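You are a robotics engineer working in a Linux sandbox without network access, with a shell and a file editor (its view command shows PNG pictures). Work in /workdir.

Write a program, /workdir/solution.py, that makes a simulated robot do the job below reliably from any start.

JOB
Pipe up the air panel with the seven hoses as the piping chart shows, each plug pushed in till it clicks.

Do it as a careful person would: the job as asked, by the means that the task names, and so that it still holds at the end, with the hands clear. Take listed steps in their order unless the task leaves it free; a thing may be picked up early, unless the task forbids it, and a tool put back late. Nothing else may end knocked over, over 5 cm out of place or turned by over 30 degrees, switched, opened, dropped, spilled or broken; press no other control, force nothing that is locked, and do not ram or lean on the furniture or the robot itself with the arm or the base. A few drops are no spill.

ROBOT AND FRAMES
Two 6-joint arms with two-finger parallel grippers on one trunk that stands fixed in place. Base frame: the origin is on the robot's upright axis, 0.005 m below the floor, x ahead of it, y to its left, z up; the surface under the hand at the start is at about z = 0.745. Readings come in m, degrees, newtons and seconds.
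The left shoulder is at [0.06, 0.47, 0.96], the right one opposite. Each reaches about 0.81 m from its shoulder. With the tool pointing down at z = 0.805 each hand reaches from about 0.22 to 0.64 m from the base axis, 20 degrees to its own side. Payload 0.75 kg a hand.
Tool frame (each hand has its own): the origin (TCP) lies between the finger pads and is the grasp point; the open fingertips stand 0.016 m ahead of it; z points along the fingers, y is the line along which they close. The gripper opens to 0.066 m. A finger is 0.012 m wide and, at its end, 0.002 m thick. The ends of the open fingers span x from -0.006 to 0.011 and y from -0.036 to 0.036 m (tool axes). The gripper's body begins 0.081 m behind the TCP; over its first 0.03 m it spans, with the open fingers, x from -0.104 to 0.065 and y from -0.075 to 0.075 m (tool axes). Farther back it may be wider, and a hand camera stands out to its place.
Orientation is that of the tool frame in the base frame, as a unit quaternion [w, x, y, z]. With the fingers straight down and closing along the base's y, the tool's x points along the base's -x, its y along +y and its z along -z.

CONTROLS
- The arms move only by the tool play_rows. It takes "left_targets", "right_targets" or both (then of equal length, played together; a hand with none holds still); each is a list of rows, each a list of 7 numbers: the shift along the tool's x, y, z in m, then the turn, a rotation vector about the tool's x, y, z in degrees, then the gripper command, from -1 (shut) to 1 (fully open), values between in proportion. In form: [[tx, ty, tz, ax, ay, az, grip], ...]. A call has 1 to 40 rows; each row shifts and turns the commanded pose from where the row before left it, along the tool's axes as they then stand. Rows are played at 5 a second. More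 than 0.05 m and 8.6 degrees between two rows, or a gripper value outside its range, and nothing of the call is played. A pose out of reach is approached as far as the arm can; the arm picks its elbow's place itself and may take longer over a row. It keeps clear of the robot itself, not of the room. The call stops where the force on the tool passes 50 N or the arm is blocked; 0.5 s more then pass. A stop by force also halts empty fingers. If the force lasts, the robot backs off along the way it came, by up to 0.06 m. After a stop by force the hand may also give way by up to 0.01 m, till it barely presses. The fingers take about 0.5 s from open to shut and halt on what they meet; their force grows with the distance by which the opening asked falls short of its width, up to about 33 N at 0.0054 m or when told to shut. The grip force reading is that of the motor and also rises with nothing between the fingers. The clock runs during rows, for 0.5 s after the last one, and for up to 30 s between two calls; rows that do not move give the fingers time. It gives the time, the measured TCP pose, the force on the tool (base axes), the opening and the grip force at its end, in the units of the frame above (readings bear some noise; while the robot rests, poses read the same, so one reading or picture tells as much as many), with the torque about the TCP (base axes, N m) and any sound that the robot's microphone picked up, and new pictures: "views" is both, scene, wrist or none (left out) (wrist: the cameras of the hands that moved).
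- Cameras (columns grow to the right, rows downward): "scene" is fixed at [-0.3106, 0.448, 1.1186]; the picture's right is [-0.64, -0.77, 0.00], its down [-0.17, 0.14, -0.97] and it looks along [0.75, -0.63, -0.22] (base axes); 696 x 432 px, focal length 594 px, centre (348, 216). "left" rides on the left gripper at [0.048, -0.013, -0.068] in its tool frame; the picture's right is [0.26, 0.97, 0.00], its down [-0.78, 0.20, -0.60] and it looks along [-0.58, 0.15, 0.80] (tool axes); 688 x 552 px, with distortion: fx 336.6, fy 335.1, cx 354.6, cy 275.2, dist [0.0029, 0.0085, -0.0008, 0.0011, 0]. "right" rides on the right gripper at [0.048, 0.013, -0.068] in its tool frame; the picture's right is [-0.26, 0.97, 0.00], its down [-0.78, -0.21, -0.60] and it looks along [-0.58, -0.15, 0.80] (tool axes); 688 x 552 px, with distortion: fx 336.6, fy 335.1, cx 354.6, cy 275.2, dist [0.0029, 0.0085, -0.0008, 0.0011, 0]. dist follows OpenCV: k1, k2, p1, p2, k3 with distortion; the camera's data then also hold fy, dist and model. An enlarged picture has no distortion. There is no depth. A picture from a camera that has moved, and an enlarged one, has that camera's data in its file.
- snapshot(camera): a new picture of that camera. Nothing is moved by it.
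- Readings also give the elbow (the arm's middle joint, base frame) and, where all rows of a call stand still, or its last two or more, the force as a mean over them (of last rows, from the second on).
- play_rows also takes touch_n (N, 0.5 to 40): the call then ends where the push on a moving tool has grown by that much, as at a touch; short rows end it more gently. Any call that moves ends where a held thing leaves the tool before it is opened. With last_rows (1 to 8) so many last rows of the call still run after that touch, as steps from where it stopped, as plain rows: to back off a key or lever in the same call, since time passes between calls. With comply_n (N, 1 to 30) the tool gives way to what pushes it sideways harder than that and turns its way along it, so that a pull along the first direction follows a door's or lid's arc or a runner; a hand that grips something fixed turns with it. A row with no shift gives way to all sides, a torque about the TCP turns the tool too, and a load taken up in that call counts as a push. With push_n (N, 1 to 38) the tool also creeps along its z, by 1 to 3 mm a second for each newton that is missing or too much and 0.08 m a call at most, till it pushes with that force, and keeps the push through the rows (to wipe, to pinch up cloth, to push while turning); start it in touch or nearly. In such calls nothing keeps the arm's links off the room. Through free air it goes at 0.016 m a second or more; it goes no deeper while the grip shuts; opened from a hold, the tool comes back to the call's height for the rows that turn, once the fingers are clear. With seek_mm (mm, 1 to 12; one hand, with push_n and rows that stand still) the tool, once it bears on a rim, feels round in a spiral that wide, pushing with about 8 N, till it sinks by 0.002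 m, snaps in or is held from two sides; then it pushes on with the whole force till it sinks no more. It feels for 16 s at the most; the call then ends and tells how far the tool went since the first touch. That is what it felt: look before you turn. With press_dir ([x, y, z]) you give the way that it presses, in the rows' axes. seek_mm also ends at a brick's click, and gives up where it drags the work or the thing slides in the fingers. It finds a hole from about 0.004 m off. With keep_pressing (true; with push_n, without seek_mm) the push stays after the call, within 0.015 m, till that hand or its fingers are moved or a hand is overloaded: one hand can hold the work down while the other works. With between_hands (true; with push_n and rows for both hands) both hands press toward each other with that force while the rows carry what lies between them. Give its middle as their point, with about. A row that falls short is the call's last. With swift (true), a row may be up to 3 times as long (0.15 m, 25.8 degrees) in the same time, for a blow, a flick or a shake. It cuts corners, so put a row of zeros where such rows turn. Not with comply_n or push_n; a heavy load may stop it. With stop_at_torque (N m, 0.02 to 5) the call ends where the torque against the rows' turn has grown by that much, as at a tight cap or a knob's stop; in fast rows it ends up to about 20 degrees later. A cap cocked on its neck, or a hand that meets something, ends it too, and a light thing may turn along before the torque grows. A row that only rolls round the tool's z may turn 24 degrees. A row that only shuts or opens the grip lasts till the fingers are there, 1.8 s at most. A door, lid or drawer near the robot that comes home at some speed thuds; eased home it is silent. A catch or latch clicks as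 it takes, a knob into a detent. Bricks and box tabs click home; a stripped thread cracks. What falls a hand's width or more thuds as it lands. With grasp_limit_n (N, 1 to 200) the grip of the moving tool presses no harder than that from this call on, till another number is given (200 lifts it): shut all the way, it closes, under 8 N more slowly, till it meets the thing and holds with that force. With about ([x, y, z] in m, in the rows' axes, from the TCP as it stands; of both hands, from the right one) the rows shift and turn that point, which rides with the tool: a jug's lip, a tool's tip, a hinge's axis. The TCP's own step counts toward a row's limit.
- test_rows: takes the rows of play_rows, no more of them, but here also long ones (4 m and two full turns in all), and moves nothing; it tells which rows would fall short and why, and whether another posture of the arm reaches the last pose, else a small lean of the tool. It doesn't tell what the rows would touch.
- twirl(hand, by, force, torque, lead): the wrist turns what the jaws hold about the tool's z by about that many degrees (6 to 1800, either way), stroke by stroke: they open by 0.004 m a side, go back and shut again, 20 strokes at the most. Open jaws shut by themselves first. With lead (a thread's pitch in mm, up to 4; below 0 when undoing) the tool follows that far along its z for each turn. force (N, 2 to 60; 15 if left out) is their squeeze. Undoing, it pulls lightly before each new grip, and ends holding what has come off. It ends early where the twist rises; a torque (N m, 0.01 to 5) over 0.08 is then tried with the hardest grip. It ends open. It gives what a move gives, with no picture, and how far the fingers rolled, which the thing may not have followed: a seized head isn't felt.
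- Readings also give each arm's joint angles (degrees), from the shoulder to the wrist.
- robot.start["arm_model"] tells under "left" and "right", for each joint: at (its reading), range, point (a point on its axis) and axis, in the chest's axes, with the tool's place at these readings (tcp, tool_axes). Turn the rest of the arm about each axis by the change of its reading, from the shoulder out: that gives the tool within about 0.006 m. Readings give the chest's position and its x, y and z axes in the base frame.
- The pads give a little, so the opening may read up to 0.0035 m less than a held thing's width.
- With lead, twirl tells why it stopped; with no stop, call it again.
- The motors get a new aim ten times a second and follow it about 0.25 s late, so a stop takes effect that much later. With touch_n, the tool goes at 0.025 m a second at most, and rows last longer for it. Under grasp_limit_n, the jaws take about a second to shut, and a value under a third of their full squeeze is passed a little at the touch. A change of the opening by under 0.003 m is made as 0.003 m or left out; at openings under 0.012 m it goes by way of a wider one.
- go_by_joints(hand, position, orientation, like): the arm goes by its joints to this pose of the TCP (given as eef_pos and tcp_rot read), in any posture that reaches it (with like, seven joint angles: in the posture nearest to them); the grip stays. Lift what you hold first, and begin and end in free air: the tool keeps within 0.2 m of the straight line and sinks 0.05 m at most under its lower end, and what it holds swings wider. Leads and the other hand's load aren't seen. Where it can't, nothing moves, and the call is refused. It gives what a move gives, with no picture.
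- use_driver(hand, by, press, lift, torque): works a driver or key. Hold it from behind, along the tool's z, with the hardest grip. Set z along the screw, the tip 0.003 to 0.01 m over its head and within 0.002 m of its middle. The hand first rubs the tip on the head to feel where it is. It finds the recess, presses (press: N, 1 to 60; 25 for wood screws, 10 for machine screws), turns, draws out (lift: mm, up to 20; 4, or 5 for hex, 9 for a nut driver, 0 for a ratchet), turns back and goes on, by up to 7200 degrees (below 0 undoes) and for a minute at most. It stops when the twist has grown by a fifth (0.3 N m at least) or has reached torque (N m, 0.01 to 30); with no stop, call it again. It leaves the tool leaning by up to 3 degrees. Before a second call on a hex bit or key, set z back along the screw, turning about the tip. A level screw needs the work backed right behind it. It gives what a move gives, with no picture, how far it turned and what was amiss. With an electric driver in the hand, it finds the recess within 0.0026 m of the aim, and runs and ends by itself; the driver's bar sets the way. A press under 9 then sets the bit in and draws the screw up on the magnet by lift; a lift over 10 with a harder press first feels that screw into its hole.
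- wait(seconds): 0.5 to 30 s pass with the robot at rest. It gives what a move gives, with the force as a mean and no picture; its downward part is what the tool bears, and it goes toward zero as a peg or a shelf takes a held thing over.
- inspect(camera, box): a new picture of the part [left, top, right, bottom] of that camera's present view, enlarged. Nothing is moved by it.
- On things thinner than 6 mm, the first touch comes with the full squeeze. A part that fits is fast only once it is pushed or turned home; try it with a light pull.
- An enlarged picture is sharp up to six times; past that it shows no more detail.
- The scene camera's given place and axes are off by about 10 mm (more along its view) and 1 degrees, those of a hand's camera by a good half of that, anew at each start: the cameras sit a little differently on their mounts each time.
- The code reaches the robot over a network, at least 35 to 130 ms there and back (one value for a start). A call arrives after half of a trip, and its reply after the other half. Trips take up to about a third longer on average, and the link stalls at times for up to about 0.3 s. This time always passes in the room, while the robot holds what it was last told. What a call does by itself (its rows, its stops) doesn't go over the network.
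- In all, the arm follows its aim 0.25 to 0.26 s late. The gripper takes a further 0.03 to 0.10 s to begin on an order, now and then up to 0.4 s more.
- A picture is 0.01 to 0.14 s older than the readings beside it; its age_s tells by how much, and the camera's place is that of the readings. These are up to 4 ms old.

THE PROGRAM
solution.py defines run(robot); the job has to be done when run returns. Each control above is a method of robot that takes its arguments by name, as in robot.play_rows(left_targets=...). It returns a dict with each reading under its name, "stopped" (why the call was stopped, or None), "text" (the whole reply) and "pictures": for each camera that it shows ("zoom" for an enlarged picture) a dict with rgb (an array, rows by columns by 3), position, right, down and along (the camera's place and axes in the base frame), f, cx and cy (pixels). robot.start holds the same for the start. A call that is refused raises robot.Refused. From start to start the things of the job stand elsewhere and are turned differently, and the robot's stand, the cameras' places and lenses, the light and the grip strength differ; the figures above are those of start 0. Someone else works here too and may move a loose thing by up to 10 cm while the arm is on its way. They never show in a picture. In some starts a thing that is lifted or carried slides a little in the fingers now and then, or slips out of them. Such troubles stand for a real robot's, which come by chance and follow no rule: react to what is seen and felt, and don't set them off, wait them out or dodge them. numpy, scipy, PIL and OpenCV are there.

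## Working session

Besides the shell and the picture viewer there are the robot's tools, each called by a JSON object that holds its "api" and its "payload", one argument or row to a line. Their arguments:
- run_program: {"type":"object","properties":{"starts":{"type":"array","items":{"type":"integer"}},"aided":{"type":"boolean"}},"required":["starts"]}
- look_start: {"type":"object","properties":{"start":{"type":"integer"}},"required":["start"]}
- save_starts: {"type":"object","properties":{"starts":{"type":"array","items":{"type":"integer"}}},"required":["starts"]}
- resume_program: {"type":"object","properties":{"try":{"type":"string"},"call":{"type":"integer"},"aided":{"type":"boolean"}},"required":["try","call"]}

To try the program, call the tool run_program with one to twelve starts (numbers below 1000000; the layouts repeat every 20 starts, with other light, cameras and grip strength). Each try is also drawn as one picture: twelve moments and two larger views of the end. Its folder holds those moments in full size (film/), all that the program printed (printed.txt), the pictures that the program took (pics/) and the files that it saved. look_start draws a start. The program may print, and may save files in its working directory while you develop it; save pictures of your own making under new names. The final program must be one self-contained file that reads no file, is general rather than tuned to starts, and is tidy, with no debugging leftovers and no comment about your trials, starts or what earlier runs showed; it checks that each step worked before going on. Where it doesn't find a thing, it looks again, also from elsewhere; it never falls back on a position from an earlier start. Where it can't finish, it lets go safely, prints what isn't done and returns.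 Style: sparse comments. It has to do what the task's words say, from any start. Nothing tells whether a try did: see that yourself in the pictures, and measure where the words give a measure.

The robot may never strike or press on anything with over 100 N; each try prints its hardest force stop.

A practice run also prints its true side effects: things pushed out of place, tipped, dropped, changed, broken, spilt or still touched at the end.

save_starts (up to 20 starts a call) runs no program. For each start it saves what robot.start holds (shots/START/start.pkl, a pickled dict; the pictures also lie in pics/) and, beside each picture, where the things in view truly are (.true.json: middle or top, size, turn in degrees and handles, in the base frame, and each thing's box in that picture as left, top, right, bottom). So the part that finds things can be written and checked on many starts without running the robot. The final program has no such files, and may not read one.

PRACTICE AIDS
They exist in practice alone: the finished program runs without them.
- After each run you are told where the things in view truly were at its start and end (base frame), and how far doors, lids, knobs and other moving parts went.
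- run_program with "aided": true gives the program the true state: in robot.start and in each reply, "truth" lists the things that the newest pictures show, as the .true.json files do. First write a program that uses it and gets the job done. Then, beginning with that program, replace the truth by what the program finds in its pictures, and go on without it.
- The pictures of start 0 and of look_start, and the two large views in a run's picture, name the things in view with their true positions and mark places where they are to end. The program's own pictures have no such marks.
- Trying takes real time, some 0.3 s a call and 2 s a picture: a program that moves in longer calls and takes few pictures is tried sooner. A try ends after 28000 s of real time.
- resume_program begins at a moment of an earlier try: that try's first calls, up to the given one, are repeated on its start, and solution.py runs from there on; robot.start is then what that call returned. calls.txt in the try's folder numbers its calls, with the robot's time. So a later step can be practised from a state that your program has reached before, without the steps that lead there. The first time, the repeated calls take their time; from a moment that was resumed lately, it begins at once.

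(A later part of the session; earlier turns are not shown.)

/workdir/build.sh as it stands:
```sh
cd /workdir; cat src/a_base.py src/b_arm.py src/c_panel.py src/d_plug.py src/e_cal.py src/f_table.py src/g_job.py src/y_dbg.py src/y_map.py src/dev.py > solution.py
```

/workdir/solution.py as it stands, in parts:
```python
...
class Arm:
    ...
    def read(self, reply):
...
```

```bash
cd /workdir && cat src/f_table.py src/y_dbg.py src/y_map.py src/dev.py replay.py off.py mont.py
```

```text
COLOURS = list(HUES)
LENGTHS = {"blue": 0.392, "yellow": 0.285, "red": 0.325, "green": 0.333}
PARTNER = {a: b for _, *pair in CHART for a, b in (pair, pair[::-1])}
STEP, NO_WAY = 3 * MM, 45.0


def patch(along, across):
    return np.stack(np.meshgrid(along, across), -1).reshape(-1, 2) * MM


def laid_out(offsets, centre, angle):
    """Offsets (along, across) placed at centres with headings; they become the last axis but one."""
    way = heading(np.asarray(angle))[..., None, :2]
    return np.asarray(centre)[..., None, :2] + offsets[:, :1] * way + offsets[:, 1:] * way[..., ::-1] * [-1, 1]


def matchings(items):
    if not items:
        yield []
    for k in range(1, len(items)):
        for rest in matchings(items[1:k] + items[k + 1:]):
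            yield [(items[0], items[k])] + rest


class End:
    """A plug, loose on the table or in a port; sure tells how clearly its mate is known."""

    def __init__(self, colour, centre, angle, port=None):
        self.colour, self.centre, self.angle, self.port = colour, centre, angle, port
        self.mate, self.sure, self.path = None, 0.0, None

    def along(self, distance):
        return self.centre + distance * heading(self.angle)


class Table:
    """A map of the hoses' colours in front of the panel, one millimetre a cell."""

    SHAPE = (520, 1240)

    def __init__(self, panel):
        self.panel, self.layers, self.ends, self.filled = panel, {}, [], {}
        self.corner = np.array([0.11, panel.par[1] - 0.95, panel.table + 4 * MM])
        self.points = self.corner + np.moveaxis(np.indices(self.SHAPE + (1,))[..., 0], 0, -1) * MM
        local = panel.local(self.points)
        self.area = (local[..., 0] < -14 * MM) & (local[..., 1] < 0.25) & (local[..., 1] > -0.93)

    def sample(self, field, points, outside=0.0):
        cells = np.moveaxis((points[..., :2] - self.corner[:2]) / MM, -1, 0)
        return ndi.map_coordinates(field, cells, order=1, cval=outside)

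    def paint(self, field, end, half_length, half_width, value):
        box = laid_out(CORNERS * 2 * [half_length, half_width], end.centre, end.angle)
        cv2.fillConvexPoly(field, np.int32(16 * (box - self.corner[:2])[:, ::-1] / MM), value, shift=4)

    def take(self, views):
        for station, view in views.items():
            first, last = np.clip((view.eye[1] - self.corner[1]) / MM + np.array([-260, 260]), 0, self.SHAPE[1] - 2)
            part = np.s_[:, int(first):int(last) + 2]
            uv = view.project(self.points[part]).astype(np.float32)
            seen = self.area[part] & (cv2.remap(np.uint8(~view.arm.blind), uv, None, cv2.INTER_NEAREST) > 0)
            if seen.sum() > 5000:
                rgb = cv2.remap(view.rgb, uv, None, cv2.INTER_LINEAR)
                grey = np.median(rgb[seen], axis=0)
                scores = [cv2.morphologyEx(score, cv2.MORPH_TOPHAT, np.ones((35, 35))) for score in colour_scores(rgb, grey)]
                slant = np.where(seen, np.abs(self.points[part][..., 1] - view.eye[1]), 1.0)
                self.layers[station] = view, grey, part, slant, scores
        least = np.ones(self.SHAPE)
        for _, _, part, slant, _ in self.layers.values():
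            least[part] = np.minimum(least[part], slant)
        self.seen, self.scores = least < 1, np.zeros((4,) + self.SHAPE, np.float32)
        for _, _, part, slant, scores in self.layers.values():
            for total, score in zip(self.scores, scores):
                total[part] = np.maximum(total[part], score * (slant < np.minimum(least[part] + 0.016, 1)))

    def nearest_view(self, point):
        return min(self.layers.values(), key=lambda layer: abs(layer[0].eye[1] - point[1]))[:2]

    def seat(self, port):
        return self.panel.mouth(port) - 11 * MM * self.panel.inward

    def in_port(self, port):
        """A seated plug, where it shows on the map."""
        point = self.seat(port)
        eye = self.nearest_view(point)[0].eye
        return End(self.filled[port], eye + (point - eye) * (eye[2] - self.corner[2]) / (eye[2] - point[2]),
                   self.panel.par[3], port)

    def shows_plug(self, port):
        view, grey = self.nearest_view(self.seat(port))
        spots = view.project(self.seat(port) + np.arange(-8, 1, 2)[:, None] * MM * self.panel.inward)
        score = colour_scores(view.rgb, grey)[COLOURS.index(self.filled[port])]
        return ndi.map_coordinates(score, spots.T[::-1], order=1).mean()

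    def find_plugs(self, colour, count):
        s, k = self.panel.scale, COLOURS.index(colour)
        own, others = self.scores[k].copy(), np.delete(self.scores, k, 0).max(0)
        for port in self.filled:
            if self.filled[port] == colour:
                self.paint(own, self.in_port(port), 18 * MM, 12 * MM, 0)
        inside = patch(np.linspace(-10.5, 10.5, 8), np.linspace(-5, 5, 5)) * s
        sides = patch(np.linspace(-10, 10, 6), [-9.5, 9.5]) * s
        beyond = patch([-18, -15.5, 15.5, 18], np.linspace(-5, 5, 5)) * s
        tail = patch(np.linspace(21.5, 29, 6), [0]) * s
        angles, plugs = np.radians(np.arange(0, 180, 5)), []
        cells = np.argwhere(ndi.uniform_filter(own, 11) > 0.5)
        centres = self.corner[:2] + cells[cells.sum(1) % 2 == 0] * MM

        def fits(places):
            mean = [self.sample(field, laid_out(offsets, places[:, None], angles)).mean(-1)
                    for field, offsets in ((own, inside), (others, inside), (own, sides), (own, beyond))]
            return mean[0] + 0.6 * np.minimum(mean[1], 0.3) - 0.45 * mean[2] - 0.8 * mean[3]

        score = fits(centres)
        while len(plugs) < count and score.size and score.max() > 0.55:
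            i, j = np.unravel_index(score.argmax(), score.shape)
            fan = angles[j] + np.array([[0], [np.pi]]) + np.radians([-10, -5, 0, 5, 10])
            hose = self.sample(own, laid_out(tail, centres[i], fan)).mean(-1).max(-1)
            plugs.append(End(colour, np.r_[centres[i], self.panel.table + SLEEVE_R * s],
                             wrap(angles[j] + np.pi * (hose[0] > hose[1]))))
            plugs[-1].tag = '%.2f %.1f' % (score.max(), abs(hose[0] - hose[1]))  # dbg
            self.paint(own, plugs[-1], 12 * MM, 6 * MM, 0)
            near = norm(centres - centres[i]) < 0.035
            score[near] = fits(centres[near])
        return plugs

    def hose_cost(self, colour):
        k = COLOURS.index(colour)
        own, cover = self.scores[k].copy(), np.delete(self.scores, k, 0).max(0)
        for end in self.ends:
            if end.colour == colour:
                self.paint(own, end, 13 * MM, 8 * MM, 0)
            self.paint(cover, end, 22 * MM, 4 * MM, 0.7)
        own /= np.maximum(0.5, cv2.dilate(own, np.ones((5, 5))))
        return 1 - np.maximum.reduce([own, 0.7 * cv2.dilate(cover, np.ones((3, 3))), np.float32(0.65) * ~self.seen])

    def trace(self, start, ends, cost):
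        """Follow the hose from a plug by a beam search: the cheapest way to each other plug, and to none."""
        back, length = -(FERRULE_END + 2 * MM) * self.panel.scale, LENGTHS[start.colour]
        tails, angles = np.array([e.along(back)[:2] for e in ends]), np.array([e.angle for e in ends])
        raised = np.array([e.port is not None for e in ends]) * 1.0
        lengths = length + 0.012 * (raised + (start.port is not None))
        turns = np.array([-0.3, -0.18, -0.1, -0.04, 0, 0.04, 0.1, 0.18, 0.3])
        place = laid_out(patch([0], [-4, -2, 0, 2, 4]), start.along(back), start.angle)
        angle, total = np.full(5, start.angle + np.pi), np.array([1.0, 0.3, 0, 0.3, 1.0])
        history, best = [], {}
        for n in range(1, int(1.2 * length / STEP)):
            angle = (angle[:, None] + turns).ravel()
            parent = np.arange(len(angle)) // len(turns)
            place = place[parent] + STEP * heading(angle)[:, :2]
            total = (total[:, None] + 5 * turns ** 2).ravel() + self.sample(cost, place, 0.35)
            order = total.argsort()
            key = np.int64(np.c_[place / (1.5 * MM), angle / 0.12] + 4096) @ [1, 1 << 14, 1 << 28]
            order = order[np.sort(np.unique(key[order], return_index=True)[1])]
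            region = np.int64(place[order] / 0.012 + 512) @ [1, 1024]
            grouped, rank = region.argsort(kind="stable"), np.empty(len(order), int)
            rank[grouped] = np.arange(len(order)) - np.searchsorted(region[grouped], region[grouped])
            order = order[(rank < 30) & (total[order] < total.min() + 16)][:900]
            place, angle, total = place[order], angle[order], total[order]
            history.append((place, parent[order]))
            closing = (total[:, None] + (norm(place[:, None] - tails) / ((4 + 3 * raised) * MM)) ** 2
                       + (wrap(angle[:, None] - angles) / 0.4) ** 2 + ((n * STEP / lengths - 1) / 0.035) ** 2)
            for end, column in zip(ends, closing.T):
                if end is not start and column.min() < best.get(end, (NO_WAY,))[0]:
                    best[end] = column.min(), n, column.argmin()
            if n * STEP < 0.9 * length:
                best[None] = total[0], n, 0
        found = {}
        for end, (value, n, i) in best.items():
            path = []
            for place, parent in history[n - 1::-1]:
                path.append(place[i])
                i = parent[i]
            found[end] = value, np.array(path[::-1])
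        return found

    def pair(self, colour, count, before):
        """Find which ends belong together, from the hoses' courses and from what was known before."""
        ends, cost = [e for e in self.ends if e.colour == colour], self.hose_cost(colour)
        ways = [self.trace(end, ends, cost) for end in ends]
        price = np.full((count, count), 0.6 * NO_WAY)
        for (i, a), (j, b) in itertools.combinations(enumerate(ends), 2):
            price[i, j] = min(ways[i].get(b, (NO_WAY,))[0], ways[j].get(a, (NO_WAY,))[0])
            if a.port is not None and b.port is not None:
                price[i, j] = 1000
            for old in before:
                if old.colour == colour and old.mate:
                    shifts = norm(np.array([old.centre - a.centre, old.mate.centre - b.centre])[:, :2])
                    price[i, j] -= min(old.sure, 15) / np.prod(1 + (shifts / 0.04) ** 2)
        ranked = sorted((sum(price[p] for p in pairs), pairs) for pairs in matchings(list(range(count))))
        for pair in ranked[0][1]:
            sure = min([value for value, pairs in ranked if pair not in pairs] + [np.inf]) - ranked[0][0]
            for i, j in (pair, pair[::-1]):
                if i < len(ends):
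                    end = ends[i]
                    end.mate, end.sure = ends[j] if j < len(ends) else None, sure
                    end.path = ways[i].get(end.mate, ways[i][None])[1]
                    end.tag = getattr(end, 'tag', '') + ' p%.0f s%.0f' % (price[pair], min(sure, 99))  # dbg

    def identify(self):
        before, self.ends, counts = self.ends, [], {}
        for colour in COLOURS:
            ports = [port for c, *pair in CHART if c == colour for port in pair]
            empty = sum(port not in self.filled for port in ports)
            held = [self.in_port(port) for port in ports if port in self.filled and PARTNER[port] not in self.filled]
            self.ends += self.find_plugs(colour, empty) + held
            counts[colour] = empty + len(held)
        for colour in COLOURS:
            if any(end.colour == colour for end in self.ends):
                self.pair(colour, counts[colour], before)
        self.clutter = np.maximum(self.scores.max(0), ~self.area)
        for end in self.loose():
            self.paint(self.clutter, end, 24 * MM, 2.5 * MM, 1)
        for port in self.filled:
            stub = End(None, self.panel.mouth(port) - 0.022 * self.panel.inward, self.panel.par[3])
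            self.paint(self.clutter, stub, 0.024, 7 * MM, 1)
        return len(self.ends) == sum(counts.values())

    def loose(self):
        return [end for end in self.ends if end.port is None]

    def crowding(self, centre, angle, inner, outer, field=None):
        """How much lies where the fingers come down, so many millimetres to either side."""
        strip = np.arange(inner, outer + 0.1, 1.5)
        spots = laid_out(patch(np.arange(-10, 5, 2), np.r_[strip, -strip]), centre, angle)
        return np.sort(self.sample(self.clutter if field is None else field, spots, 1.0), -1)[..., -3:].mean(-1)


STEPS = [0, 0]
def draw(view, name):
    if not hasattr(view, 'dbg'): return
    im = view.rgb[..., ::-1].copy()
    for u in view.dbg[0]: cv2.circle(im, tuple(np.clip(u, -999, 9999).round().astype(int)), 1, (0, 0, 255), -1)
    for u in view.dbg[1]: cv2.circle(im, tuple(np.clip(u, -999, 9999).round().astype(int)), 1, (0, 255, 0), -1)
    STEPS[1] += 1
    cv2.imwrite('d%02d_%d%s.jpg' % (STEPS[0], STEPS[1], name), im)
def snap(job):
    STEPS[0] += 1; STEPS[1] = 0
    T = job.table
    cv2.imwrite('map%02d.png' % STEPS[0], map_picture(T, T.ends, [e.path for e in T.ends if e.path is not None]))


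def map_picture(T, ends, paths=(), k=1):
    pal = np.float32([[255, 90, 0], [0, 200, 220], [0, 0, 255], [0, 200, 0]])
    im = 235 + (np.moveaxis(T.scores, 0, -1)[..., None] * (pal - 235)).sum(2)
    im[~T.seen] = 150
    im = cv2.resize(np.uint8(np.clip(im, 0, 255))[::-1, ::-1], None, fx=k, fy=k)
    def px(p): c = (np.asarray(p)[..., :2] - T.corner[:2]) / MM; return np.int32(np.round(((np.array(T.SHAPE) - 1 - c) * k)[..., ::-1]))
    for p in paths: cv2.polylines(im, [px(p)], False, (0, 0, 0), 1)
    for i, e in enumerate(ends):
        cv2.arrowedLine(im, tuple(px(e.along(-.012))), tuple(px(e.along(.025))), (255, 0, 255), 1)
        cv2.putText(im, getattr(e, 'tag', str(i)), tuple(px(e.along(.028))), 0, .4, (0, 0, 0), 1)
    return im


import pickle, traceback, time
np.set_printoptions(suppress=True, linewidth=220, precision=2)


class Logged:
    def __init__(s, robot):
        s._r = robot; s.start = robot.start; s.Refused = robot.Refused; s.log = [('start', {}, s.strip(robot.start))]; s.t = 0

    @staticmethod
    def strip(r):
        return {**r, 'pictures': {h: {**p, 'rgb': cv2.imencode('.png', p['rgb'], [cv2.IMWRITE_PNG_COMPRESSION, 1])[1]} for h, p in r.get('pictures', {}).items()}}

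    def __getattr__(s, name):
        def f(**k):
            r = getattr(s._r, name)(**k)
            s.log.append((name, k, s.strip(r)))
            s.t = r.get('time_s', s.t)
            return r
        return f


def run(robot):
    global ROBOT
    ROBOT = robot = Logged(robot)
    t = time.time()
    try:
        main(robot)
    except Exception:
        print(traceback.format_exc())
    print('robot time', robot.t, 'real', round(time.time() - t), 'calls', len(robot.log))
    if type(robot._r).__name__ != 'Fake':
        pickle.dump(robot.log, open('log.pkl', 'wb'))
import pickle,sys,cv2,numpy as np
def load(run):
    import glob
    d=glob.glob(f'/workdir/runs/{run}*')[0]
    return pickle.load(open(d+'/log.pkl','rb'))
def full(r):
    return {**r,'pictures':{h:{**p,'rgb':cv2.imdecode(p['rgb'],1)} for h,p in r['pictures'].items()}}
class End(BaseException): pass
class Fake:
    replay=True
    class Refused(Exception): pass
    def __init__(s,run,stop=None):
        s.log=load(run);s.start=full(s.log[0][2]);s.i=0;s.stop=stop or len(s.log)
    def __getattr__(s,name):
        def f(**k):
            s.i+=1
            if s.i>=s.stop: raise End()
            n,k0,r=s.log[s.i]
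            if n!=name or [a for a in k if 'targets' in a]!=[a for a in k0 if 'targets' in a]: print('DIVERGED at',s.i,n,name); raise End()
            return full(r)
        return f
if __name__=='__main__':
    g={};exec(open(sys.argv[2] if len(sys.argv)>2 else '/workdir/solution.py').read(),g)
    try: g['run'](Fake(sys.argv[1]))
    except End: pass
import pickle,numpy as np,cv2,time,sys
np.set_printoptions(suppress=True,precision=3,linewidth=200)
def source(*names):
    g={}
    for n in names: exec(compile(open(f'/workdir/src/{n}.py').read(),n,'exec'),g)
    return g
class R_: pass
def state(g,s):
    d=pickle.load(open(f'/workdir/states/{s}.pkl','rb')); r=R_(); r.start=d['start']
    arms=[g['Arm'](r,'left'),g['Arm'](r,'right')]; arms[0].other,arms[1].other=arms[::-1]
    for a,p,b in zip(arms,d['apar'],d['blind']): a.par,a.blind=p,b
    panel=g['Panel'](arms); panel.par=d['par']; views={}
    for y,v in d['views'].items():
        a=arms[v['arm']]; a.q,a.opening=v['q'],v['opening']; views[y]=g['View'](v['pic'],a)
    return arms,panel,views
import sys,cv2,numpy as np
def mont(ims,out,cols=3,w=None):
    ims=[cv2.imread(i) if isinstance(i,str) else i for i in ims]
    if w: ims=[cv2.resize(i,(w,int(i.shape[0]*w/i.shape[1])),interpolation=cv2.INTER_AREA) for i in ims]
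    H=max(i.shape[0] for i in ims);W=max(i.shape[1] for i in ims)
    n=(len(ims)+cols-1)//cols
    M=np.zeros((n*H,cols*W,3),np.uint8)
    for k,i in enumerate(ims):
        M[k//cols*H:k//cols*H+i.shape[0],k%cols*W:k%cols*W+i.shape[1]]=i
    cv2.imwrite(out,M)
if __name__=='__main__':
    mont(sys.argv[4:],sys.argv[1],int(sys.argv[2]),int(sys.argv[3]) or None)
```

```bash
cd /workdir && sh build.sh && python -c "import ast;ast.parse(open('solution.py').read())" && nproc && free -g && df -h . | tail -1
```

```text
2
               total        used        free      shared  buff/cache   available
Mem:               3           0           3           0           0           3
Swap:              0           0           0
/dev/vda        252G  2.1G   80G   3% /
```

{"api": "run_program", "payload": {
  "starts": [0,3,5,9]
}}

```text
start 0: the program ran to its end; ended at 1649 s after 917 calls; force stops 3, the hardest at 59 N; side effects: none; picture: runs/016_start0/film.png
truly, at the start (base frame, m): blue hose middle [0.36, -0.168, 0.748]; blue plug middle [0.478, -0.146, 0.752], turned -102.0 degrees; blue plug middle [0.469, -0.238, 0.752], turned -118.0 degrees; blue hose middle [0.314, 0.054, 0.748]; blue plug middle [0.406, 0.137, 0.752], turned -82.0 degrees; blue plug middle [0.442, -0.013, 0.752], turned -110.0 degrees; yellow hose middle [0.392, 0.091, 0.748]; yellow plug middle [0.489, 0.085, 0.752], turned -104.0 degrees; yellow plug middle [0.473, 0.059, 0.752], turned -96.0 degrees; yellow hose middle [0.378, -0.426, 0.75]; yellow plug middle [0.477, -0.399, 0.752], turned -85.0 degrees; yellow plug middle [0.451, -0.426, 0.752], turned -79.0 degrees; yellow hose middle [0.361, -0.089, 0.748]; yellow plug middle [0.43, -0.04, 0.752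], turned -76.0 degrees; yellow plug middle [0.459, -0.069, 0.752], turned -68.0 degrees; red hose middle [0.33, -0.517, 0.748]
truly, at the end (base frame, m): blue hose middle [0.444, -0.066, 0.804]; blue plug middle [0.495, 0.032, 0.776], turned -90.0 degrees; blue plug middle [0.493, -0.217, 0.776], turned -90.0 degrees; blue hose middle [0.38, 0.142, 0.762]; blue plug middle [0.496, 0.172, 0.776], turned -91.0 degrees; blue plug middle [0.496, 0.112, 0.777], turned -90.0 degrees; yellow hose middle [0.409, 0.01, 0.764]; yellow plug middle [0.494, 0.072, 0.776], turned -90.0 degrees; yellow plug middle [0.495, -0.02, 0.777], turned -90.0 degrees; yellow hose middle [0.416, -0.234, 0.769]; yellow plug middle [0.493, -0.257, 0.776], turned 91.0 degrees; yellow plug middle [0.494, -0.155, 0.776], turned 91.0 degrees; yellow hose middle [0.404, -0.085, 0.763]; yellow plug middle [0.494, -0.06, 0.776], turned -90.0 degrees; yellow plug middle [0.494, -0.114, 0.776], turned -90.0 degrees; red hose middle [0.394, -0.345, 0.764]
. ] [-1.67 -2.64 -3.15] [ 1.81 -2.35 -4.98]
   F 7 [ 1.68 -2.17 -5.72] [-11.1, 0.4, 2.2]  
  peck [2.4 3. ] [-1.72  1.91  2.95] [2.19 1.38 0.68]
   F 7 [4.69 0.04 0.43] [-5.7, 0.5, -2.0]  
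   F 13 [7.62 0.04 0.35] [-13.1, 0.4, -2.2]  
   F 17 [8.7  0.08 0.3 ] [-18.8, 0.1, -1.6]  
   F 21 [9.63 0.02 0.09] [-26.8, -0.1, 0.2]  
   F 25 [10.27 -0.07 -0.06] [-29.2, 1.0, -0.2]  
   F 29 [11.08  0.16  0.24] [-30.2, 0.3, 0.0]  
   F 33 [11.37  0.22  0.15] [-39.3, 0.2, 2.3]  
   F 37 [11.37  0.13  0.15] [-38.9, 1.2, 1.1]  
Trying again: lost it while lifting
   [None, 'stopped in row 4 (right hand): the force on the tool passed its limit at 59 N (the readings are from after the stop); the commanded pose is now the measured one']
  shown {4: 0.68}
  options [(1.0, 'g', 13, False)]
STEP 26 1523.2 call 851 green [ 494.   -505.23] 0 to 13 [ 481.75 -503.51] None 0.68 0.8 p10 s99
  shift right [ 456.53 -501.67  749.75] 0.002 -> [ 384.62 -500.86  749.75] -1.0
  down [0.14 1.62 0.87] width 0.0093
Trying again: the fingers don't hold the right thing
   [None, None]
  shown {4: 0.68}
  options [(1.0, 'g', 13, False)]
STEP 27 1549.2 call 864 green [ 491.   -506.23] 0 to 13 [ 481.75 -503.51] None 0.73 1.0 p-5 s99
  shift right [ 440.26 -489.82  749.75] 0.002 -> [ 368.63 -476.72  749.75] -1.0
  down [-0.83  0.61  0.66] width 0.0
Trying again: lost it on the way
   [None, 'stopped in row 6 (right hand): the force on the tool passed its limit at 57 N (the readings are from after the stop); the commanded pose is now the measured one']
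  shown {4: 0.68}
  options [(1.0, 'g', 13, False)]
STEP 28 1579.5 call 879 green [ 494.   -505.23] 0 to 13 [ 481.75 -503.51] None 0.70 0.9 p-7 s99
  shift right [ 424.65 -456.62  749.75] 0.002 -> [ 353.72 -431.13  749.75] -1.0
  down [ 0.82 -0.37  0.69] width 0.0003
  shown {4: 0.68}
  options [(0.8, 'g', 13, True)]
STEP 29 1608.9 call 893 green [ 345.   -442.23] -20 to 13 [ 481.75 -503.51] ('right', 10, -8) 0.99 0.8 p7 s99
  loose [ 0.6  -0.36  0.91] turn -1.4 tilt 1.2 q 0.95
  down [-0.57 -0.18  0.14] width 0.0125
  hold [ 0.11 -0.06 11.88] pitch 8.9 q 0.92 0.0125
  hold [ 0.23 -0.04 11.74] pitch 8.7 q 0.92 0.0125
  roll 0.0 bore [0.07 0.04 0.09]
  peck [0. 0.] [-2.06  0.65  0.04] [ 1.77  0.25 -0.93]
   F 7 [ 4.97  0.26 -0.26] [-6.9, 0.0, 0.4]  
   F 13 [ 8.06  0.1  -0.23] [-14.8, 1.7, 0.0]  
   F 17 [10.91  0.09  0.09] [-19.4, 2.1, 0.8]  
   F 21 [13.74  0.11  0.  ] [-25.5, 1.4, 0.0] click 
  shown {4: 0.68}
robot time 1649.1 real 2199 calls 918

start 3: the program ran to its end; ended at 1267 s after 690 calls; force stops 0; side effects: none; picture: runs/016_start3/film.png
truly, at the start (base frame, m): blue hose middle [0.344, -0.193, 0.739]; blue plug middle [0.445, -0.136, 0.743], turned -77.0 degrees; blue plug middle [0.472, -0.214, 0.743], turned -92.0 degrees; blue hose middle [0.388, -0.038, 0.74]; blue plug middle [0.351, 0.071, 0.743], turned 1.0 degrees; blue plug middle [0.443, 0.085, 0.743], turned -15.0 degrees; yellow hose middle [0.303, 0.21, 0.739]; yellow plug middle [0.404, 0.224, 0.743], turned -94.0 degrees; yellow plug middle [0.379, 0.158, 0.743], turned -104.0 degrees; yellow hose middle [0.324, -0.347, 0.741]; yellow plug middle [0.411, -0.295, 0.743], turned -70.0 degrees; yellow plug middle [0.415, -0.368, 0.743], turned -84.0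 degrees; yellow hose middle [0.414, -0.038, 0.739]; yellow plug middle [0.495, -0.021, 0.743], turned -88.0 degrees; yellow plug middle [0.511, -0.059, 0.743], turned -102.0 degrees; red hose middle [0.351, -0.417, 0.739]
truly, at the end (base frame, m): blue hose middle [0.513, -0.023, 0.756]; blue plug middle [0.556, -0.168, 0.767], turned -89.0 degrees; blue plug middle [0.548, 0.079, 0.768], turned -88.0 degrees; blue hose middle [0.43, 0.19, 0.753]; blue plug middle [0.544, 0.218, 0.768], turned -88.0 degrees; blue plug middle [0.546, 0.158, 0.768], turned -88.0 degrees; yellow hose middle [0.46, 0.069, 0.754]; yellow plug middle [0.547, 0.119, 0.768], turned -88.0 degrees; yellow plug middle [0.549, 0.027, 0.768], turned -88.0 degrees; yellow hose middle [0.478, -0.158, 0.761]; yellow plug middle [0.554, -0.106, 0.767], turned 93.0 degrees; yellow plug middle [0.557, -0.208, 0.767], turned 92.0 degrees; yellow hose middle [0.463, -0.042, 0.754]; yellow plug middle [0.551, -0.012, 0.768], turned -88.0 degrees; yellow plug middle [0.553, -0.067, 0.767], turned -88.0 degrees; red hose middle [0.475, -0.306, 0.757]
lse)]
STEP 20 1060.9 call 581 yellow [ 461.   -369.01] 15 to 9 [ 563.63 -210.41] None 0.92 0.9 p-20 s99
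  shift right [ 400.22 -379.36  735.36] 0.002 -> [ 315.47 -377.01  735.36] -13.0
  down [-1.47 -0.94  2.93] width 0.0027
  shown {}
  options [(4.6, 'y', 9, True), (5.1, 'y', 7, True), (8.8, 'y', 9, False), (9.0, 'y', 5, False), (10.6, 'y', 7, False)]
STEP 21 1087.6 call 595 yellow [ 380.   -332.01] 50 to 9 [ 563.63 -210.41] ('right', 10, 0) 0.99 1.0 p-2 s99
  loose [1.41 1.49 3.64] turn 0.7 tilt 1.0 q 0.93
  down [-1.2  -0.1  -0.23] width 0.0125
  hold [-0.25 -0.03 11.95] pitch 8.9 q 0.92 0.0125
  hold [-0.22  0.02 11.86] pitch 9.0 q 0.92 0.0125
  roll 12.0 bore [0.12 1.02 0.2 ]
  peck [0. 0.] [-2.13 -0.19 -0.54] [ 4.1   0.19 -0.15]
   F 7 [6.74 0.08 0.01] [-6.2, -0.5, -2.8]  
   F 13 [11.23  0.17 -0.  ] [-9.8, 2.0, -4.6]  
   F 17 [13.79  0.5  -0.4 ] [-22.0, -2.7, -0.1] click 
  shown {}
  options [(0.4, 'y', 7, True), (9.0, 'y', 5, False)]
STEP 22 1131.1 call 621 yellow [ 450.   -378.01] -55 to 7 [ 560.73 -108.01] ('right', 15, 0) 0.96 0.9 p-11 s99
  loose [-2.03  3.    3.52] turn -2.1 tilt -0.6 q 0.93
  down [-1.46 -1.24 -1.29] width 0.0127
  hold [ 1.    0.01 10.1 ] pitch 16.3 q 0.92 0.0127
  hold [ 1.03  0.03 10.06] pitch 16.2 q 0.83 0.0126
  roll 18.0 bore [0.22 0.68 0.44]
  peck [0. 0.] [-1.97 -0.09  0.49] [ 3.82 -0.34  0.02]
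   F 7 [ 6.81 -0.2   0.23] [-5.7, 0.4, -2.2]  
   F 13 [ 8.55 -0.08 -0.29] [-17.2, -3.7, -0.1]  
   F 17 [11.27 -0.15 -0.09] [-15.9, -0.1, -2.4]  
   F 21 [13.29  0.1  -0.36] [-25.8, -2.8, -0.1] click 
  shown {}
  options [(9.0, 'y', 5, False)]
STEP 23 1175.2 call 647 yellow [553.   -29.01] 15 to 5 [558.07 -13.88] None 0.65 0.8 p-13 s99
  shift right [510.36 -39.07 735.36] 0.002 -> [449.19 -40.93 735.36] -13.0
  down [-0.67  0.26  2.9 ] width 0.0025
  shown {}
  options [(1.0, 'y', 5, True)]
STEP 24 1209.2 call 662 yellow [506.   -16.01] 35 to 5 [558.07 -13.88] ('right', 20, 0) 0.93 0.8 p-3 s99
  loose [-5.97 -2.02  2.96] turn -3.2 tilt 0.0 q 0.93
  down [-0.42 -0.01 -0.44] width 0.0125
  hold [ 0.36 -0.01 11.48] pitch 19.8 q 0.91 0.0125
  hold [ 0.29 -0.01 11.63] pitch 19.5 q 0.91 0.0125
  roll 30.0 bore [-0.03  0.68  0.17]
  peck [0. 0.] [-1.5  -0.36 -0.37] [ 3.96 -0.35  0.24]
   F 7 [ 6.76 -0.19  0.33] [-4.4, 2.5, -2.9]  
   F 13 [ 8.22  0.12 -0.03] [-12.1, 0.8, -2.3]  
   F 17 [ 9.64  0.23 -0.36] [-19.4, -1.9, -0.4]  
   F 21 [13.68  0.16 -0.3 ] [-17.9, 2.4, -4.1] click 
  shown {}
robot time 1267.2 real 1645 calls 691

start 5: the program ran to its end; ended at 2383 s after 1229 calls; force stops 4, the hardest at 59 N; side effects: none; picture: runs/016_start5/film.png
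truly, at the start (base frame, m): blue hose middle [0.405, 0.012, 0.737]; blue plug middle [0.525, 0.051, 0.74], turned -80.0 degrees; blue plug middle [0.509, 0.025, 0.74], turned -68.0 degrees; blue hose middle [0.392, 0.293, 0.736]; blue plug middle [0.51, 0.286, 0.74], turned -105.0 degrees; blue plug middle [0.498, 0.239, 0.74], turned -105.0 degrees; yellow hose middle [0.268, 0.24, 0.737]; yellow plug middle [0.298, 0.336, 0.74], turned -56.0 degrees; yellow plug middle [0.381, 0.24, 0.74], turned -72.0 degrees; yellow hose middle [0.448, -0.17, 0.737]; yellow plug middle [0.521, -0.136, 0.74], turned -86.0 degrees; yellow plug middle [0.549, -0.161, 0.74], turned -76.0 degrees; yellow hose middle [0.324, 0.161, 0.737]; yellow plug middle [0.411, 0.176, 0.74], turned -103.0 degrees; yellow plug middle [0.411, 0.1, 0.74], turned -116.0 degrees; red hose middle [0.393, -0.305, 0.737]
truly, at the end (base frame, m): blue hose middle [0.379, -0.088, 0.738]; blue plug middle [0.451, 0.005, 0.74], turned -42.0 degrees; blue plug middle [0.457, -0.019, 0.74], turned -63.0 degrees; blue hose middle [0.404, 0.344, 0.749]; blue plug middle [0.516, 0.379, 0.764], turned -85.0 degrees; blue plug middle [0.521, 0.322, 0.764], turned -85.0 degrees; yellow hose middle [0.44, 0.229, 0.751]; yellow plug middle [0.523, 0.284, 0.764], turned -86.0 degrees; yellow plug middle [0.53, 0.197, 0.764], turned -86.0 degrees; yellow hose middle [0.419, -0.024, 0.748]; yellow plug middle [0.376, -0.032, 0.743], turned -90.0 degrees; yellow plug middle [0.548, -0.029, 0.764], turned -85.0 degrees; yellow hose middle [0.446, 0.127, 0.752]; yellow plug middle [0.534, 0.159, 0.764], turned -85.0 degrees; yellow plug middle [0.537, 0.106, 0.764], turned -86.0 degrees; red hose middle [0.461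, -0.142, 0.76]
7.7, 'b', 8, False), (7.7, 'g', 13, False)]
STEP 46 2146.3 call 1106 green [ 567.   -104.63] 95 to 11 [ 555.9  -105.48] None 0.55 0.0 p45 s99
Trying again: no hold within reach
   [None, None]
  shown {}
  shown {}
  options [(2.5, 'y', 7, True), (7.7, 'g', 11, False), (7.7, 'b', 8, False), (8.0, 'b', 3, False), (8.5, 'b', 8, False)]
STEP 47 2173.2 call 1119 yellow [373.   -36.63] -10 to 7 [541.28  69.2 ] ('left', 15, 0) 0.95 1.0 p10 s99
  loose [-3.29 -2.54  5.68] turn -0.3 tilt 13.4 q 0.77
  down [ 0.83 -0.56  1.24] width 0.0122
  hold [ 1.99  0.03 12.29] pitch 3.4 q 0.81 0.0122
  hold [ 2.83 -0.15 10.6 ] pitch 7.7 q 0.5 0.0122
  roll -24.0 bore [-0.05 -0.39  0.04]
  peck [0. 0.] [-1.29  0.58 -0.23] [ 2.14 -0.54  0.22]
   F 7 [ 4.06 -0.18  0.37] [-9.4, 1.9, 0.2]  
  peck [ 0.  -2.4] [-1.46  0.02 -2.65] [-0.45 -2.13 -4.3 ]
   F 7 [-0.06 -2.97 -6.  ] [-7.1, -2.6, 3.0]  
  peck [0.  2.4] [-1.89 -1.54  2.97] [-0.26 -3.27  1.11]
   F 7 [-0.17 -3.25  0.9 ] [-11.7, 2.6, 1.9]  
  hold [ 2.48  0.04 12.02] pitch -3.2 q 0.58 0.0122
  roll -24.0 bore [ 0.01 -0.31  0.1 ]
Trying again: the plug sits badly in the fingers
   [None, None]
  shown {}
  shown {}
  options [(4.6, 'y', 7, True), (7.7, 'g', 11, False), (7.7, 'b', 8, False), (8.0, 'b', 3, False), (8.5, 'b', 8, False)]
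STEP 48 2271.2 call 1173 yellow [375.   -34.63] -5 to 7 [541.28  69.2 ] ('left', 15, 0) 0.94 1.0 p7 s99
  loose [-1.78 -1.74  3.97] turn -2.6 tilt 22.0 q 0.55
  down [-0.64  0.39 -1.  ] width 0.012
  hold [ 0.31 -0.06  8.64] pitch 4.2 q 0.75 0.012
  hold [ 6.29 -1.14 -2.06] pitch 26.7 q 0.38 0.012
Trying again: the plug isn't seen in the fingers
   [None, None]
  shown {}
  shown {}
  options [(7.7, 'g', 11, False), (7.7, 'b', 8, False), (8.1, 'b', 3, False), (8.5, 'b', 8, False), (8.5, 'y', 7, True)]
STEP 49 2330.3 call 1205 green [ 503.   -168.63] 25 to 11 [ 555.9  -105.48] None 0.79 0.7 p27 s99
  shift right [ 463.96 -186.63  737.51] 0.002 -> [ 436.15 -208.03  737.51] -20.0
  down [-1.56  0.42  3.44] width 0.0025
  shown {}
  shown {}
  options [(1.6, 'g', 11, False), (2.6, 'g', 13, False), (2.7, 'g', 13, True), (4.8, 'b', 3, True), (5.6, 'b', 8, True)]
STEP 50 2377.5 call 1229 green [ 567.   -106.63] 95 to 11 [ 555.9  -105.48] None 0.56 0.0 p41 s99
Trying again: no hold within reach
   [None, None]
Not done: the blue hose from MANIFOLD 2 to VALVE P
Not done: the yellow hose from START 2 OUT to VALVE X
Not done: the green hose from VALVE B to CYLINDER UP
robot time 2383.5 real 2684 calls 1230

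start 9: the program ran to its end; ended at 990 s after 545 calls; force stops 0; side effects: none; picture: runs/016_start9/film.png
truly, at the start (base frame, m): blue hose middle [0.379, 0.189, 0.739]; blue plug middle [0.505, 0.217, 0.743], turned -85.0 degrees; blue plug middle [0.484, 0.159, 0.743], turned -97.0 degrees; blue hose middle [0.279, 0.32, 0.739]; blue plug middle [0.39, 0.356, 0.743], turned -80.0 degrees; blue plug middle [0.399, 0.31, 0.743], turned -83.0 degrees; yellow hose middle [0.378, 0.353, 0.739]; yellow plug middle [0.438, 0.426, 0.743], turned -54.0 degrees; yellow plug middle [0.466, 0.387, 0.743], turned -54.0 degrees; yellow hose middle [0.435, -0.017, 0.739]; yellow plug middle [0.527, -0.06, 0.743], turned -118.0 degrees; yellow plug middle [0.471, -0.1, 0.743], turned -141.0 degrees; yellow hose middle [0.412, 0.274, 0.739]; yellow plug middle [0.501, 0.336, 0.743], turned -64.0 degrees; yellow plug middle [0.5, 0.238, 0.743], turned -88.0 degrees; red hose middle [0.311, -0.171, 0.74]
truly, at the end (base frame, m): blue hose middle [0.433, 0.208, 0.752]; blue plug middle [0.515, 0.344, 0.767], turned -82.0 degrees; blue plug middle [0.545, 0.101, 0.767], turned -84.0 degrees; blue hose middle [0.405, 0.4, 0.749]; blue plug middle [0.498, 0.48, 0.767], turned -83.0 degrees; blue plug middle [0.506, 0.422, 0.767], turned -83.0 degrees; yellow hose middle [0.437, 0.332, 0.755]; yellow plug middle [0.521, 0.294, 0.767], turned -83.0 degrees; yellow plug middle [0.51, 0.383, 0.767], turned -83.0 degrees; yellow hose middle [0.46, 0.12, 0.753]; yellow plug middle [0.537, 0.162, 0.767], turned -83.0 degrees; yellow plug middle [0.549, 0.063, 0.767], turned -83.0 degrees; yellow hose middle [0.44, 0.217, 0.753]; yellow plug middle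 [0.526, 0.255, 0.767], turned -84.0 degrees; yellow plug middle [0.533, 0.201, 0.767], turned -83.0 degrees; red hose middle [0.469, -0.034, 0.761]
4 -0.41] [ 0.68  1.4  -4.3 ]
   F 7 [ 0.81  2.44 -4.86] [-12.7, -5.6, 2.9]  
  peck [ 2.4 -3. ] [-2.11  2.7  -2.62] [ 0.77  4.71 -6.29]
   F 7 [ 0.94  6.25 -5.67] [-7.6, -1.3, 0.2]  
  hold [ 1.81 -0.08 12.76] pitch 28.7 q 0.91 0.0122
  roll 36.0 bore [-0.03  1.03  0.46]
  peck [-2.4 -3. ] [-0.67 -1.23 -5.52] [ 1.12 -0.13 -7.19]
   F 7 [ 1.2   0.68 -6.35] [-6.0, 2.3, 0.4]  
  peck [2.4 3. ] [-1.37  0.66  3.03] [ 1.03  4.87 -0.19]
   F 7 [1.08 6.37 0.6 ] [-11.7, -4.6, 2.3]  
  peck [-2.4  3. ] [-1.83 -1.68  3.59] [ 2.59 -0.55  0.04]
   F 7 [ 5.13 -0.75  0.25] [-9.1, -3.9, 0.1]  
   F 13 [ 9.72 -0.58  0.39] [-15.0, -3.1, -0.2]  
   F 17 [13.47 -0.85  0.37] [-17.5, -1.6, -1.4] click 
  shown {}
  options [(5.1, 'y', 7, False), (5.2, 'y', 4, False)]
STEP 15 839.4 call 464 yellow [549.   22.6] -30 to 7 [540.46 165.03] None 0.76 0.9 p-0 s99
  shift left [477.24  78.22 741.93] 0.002 -> [386.21 155.23 741.93] 37.0
  down [-0.89  1.57  2.2 ] width 0.0019
  shown {}
  options [(0.3, 'y', 7, True), (5.2, 'y', 4, False)]
STEP 16 874.7 call 480 yellow [464.  145.6] 45 to 7 [540.46 165.03] ('left', 15, 0) 0.96 0.5 p2 s99
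  loose [-2.03 -1.66  2.06] turn -1.1 tilt 0.6 q 0.93
  down [0.5  1.31 0.61] width 0.0123
  hold [ 2.42  0.11 12.05] pitch 14.6 q 0.88 0.0123
  hold [ 2.45  0.09 12.02] pitch 14.3 q 0.88 0.0123
  roll -18.0 bore [ 0.21 -0.94  0.39]
  peck [0. 0.] [-1.38  0.75 -0.23] [ 2.84 -0.01  0.31]
   F 7 [6.72 0.23 0.46] [-3.7, -2.0, -1.5]  
   F 13 [ 9.38 -0.14  0.36] [-13.2, -0.7, -2.6]  
   F 17 [13.3  -0.02  0.42] [-18.9, -3.2, -0.5] click 
  shown {}
  options [(5.2, 'y', 4, False)]
STEP 17 918.3 call 505 yellow [477.  456.6] 30 to 4 [523.53 295.82] None 0.95 0.8 p-12 s99
  shift left [470.94 453.1  746.7 ] 0.0066 -> [422.06 515.7  746.7 ] -23.0
  loose [-0.77  1.07 -0.34] turn -3.5 tilt 12.7 q 0.57
  down [ 1.97 -1.3   1.88] width 0.0123
  shown {}
  options [(0.3, 'y', 4, True)]
STEP 18 944.1 call 519 yellow [423.  518.6] 55 to 4 [523.53 295.82] ('left', 15, 0) 0.97 1.0 p0 s99
  loose [-0.36 -0.72  1.3 ] turn 1.8 tilt -3.0 q 0.95
  down [-2.17  0.12 -1.22] width 0.0123
  hold [-0.58  0.12 10.63] pitch 17.7 q 0.91 0.0123
  hold [-0.73  0.2  10.95] pitch 16.8 q 0.96 0.0123
  roll -6.0 bore [ 0.38 -1.11  0.5 ]
  peck [0. 0.] [-3.27  0.67 -0.2 ] [ 3.82 -0.07 -0.6 ]
   F 7 [ 7.56  0.01 -0.28] [-8.4, 1.1, 0.2]  
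   F 13 [ 9.53 -0.35 -0.42] [-15.5, -1.2, -0.8]  
   F 17 [14.12 -0.06 -0.52] [-16.8, -1.9, -2.4] click 
  shown {}
robot time 990.1 real 1255 calls 546
```

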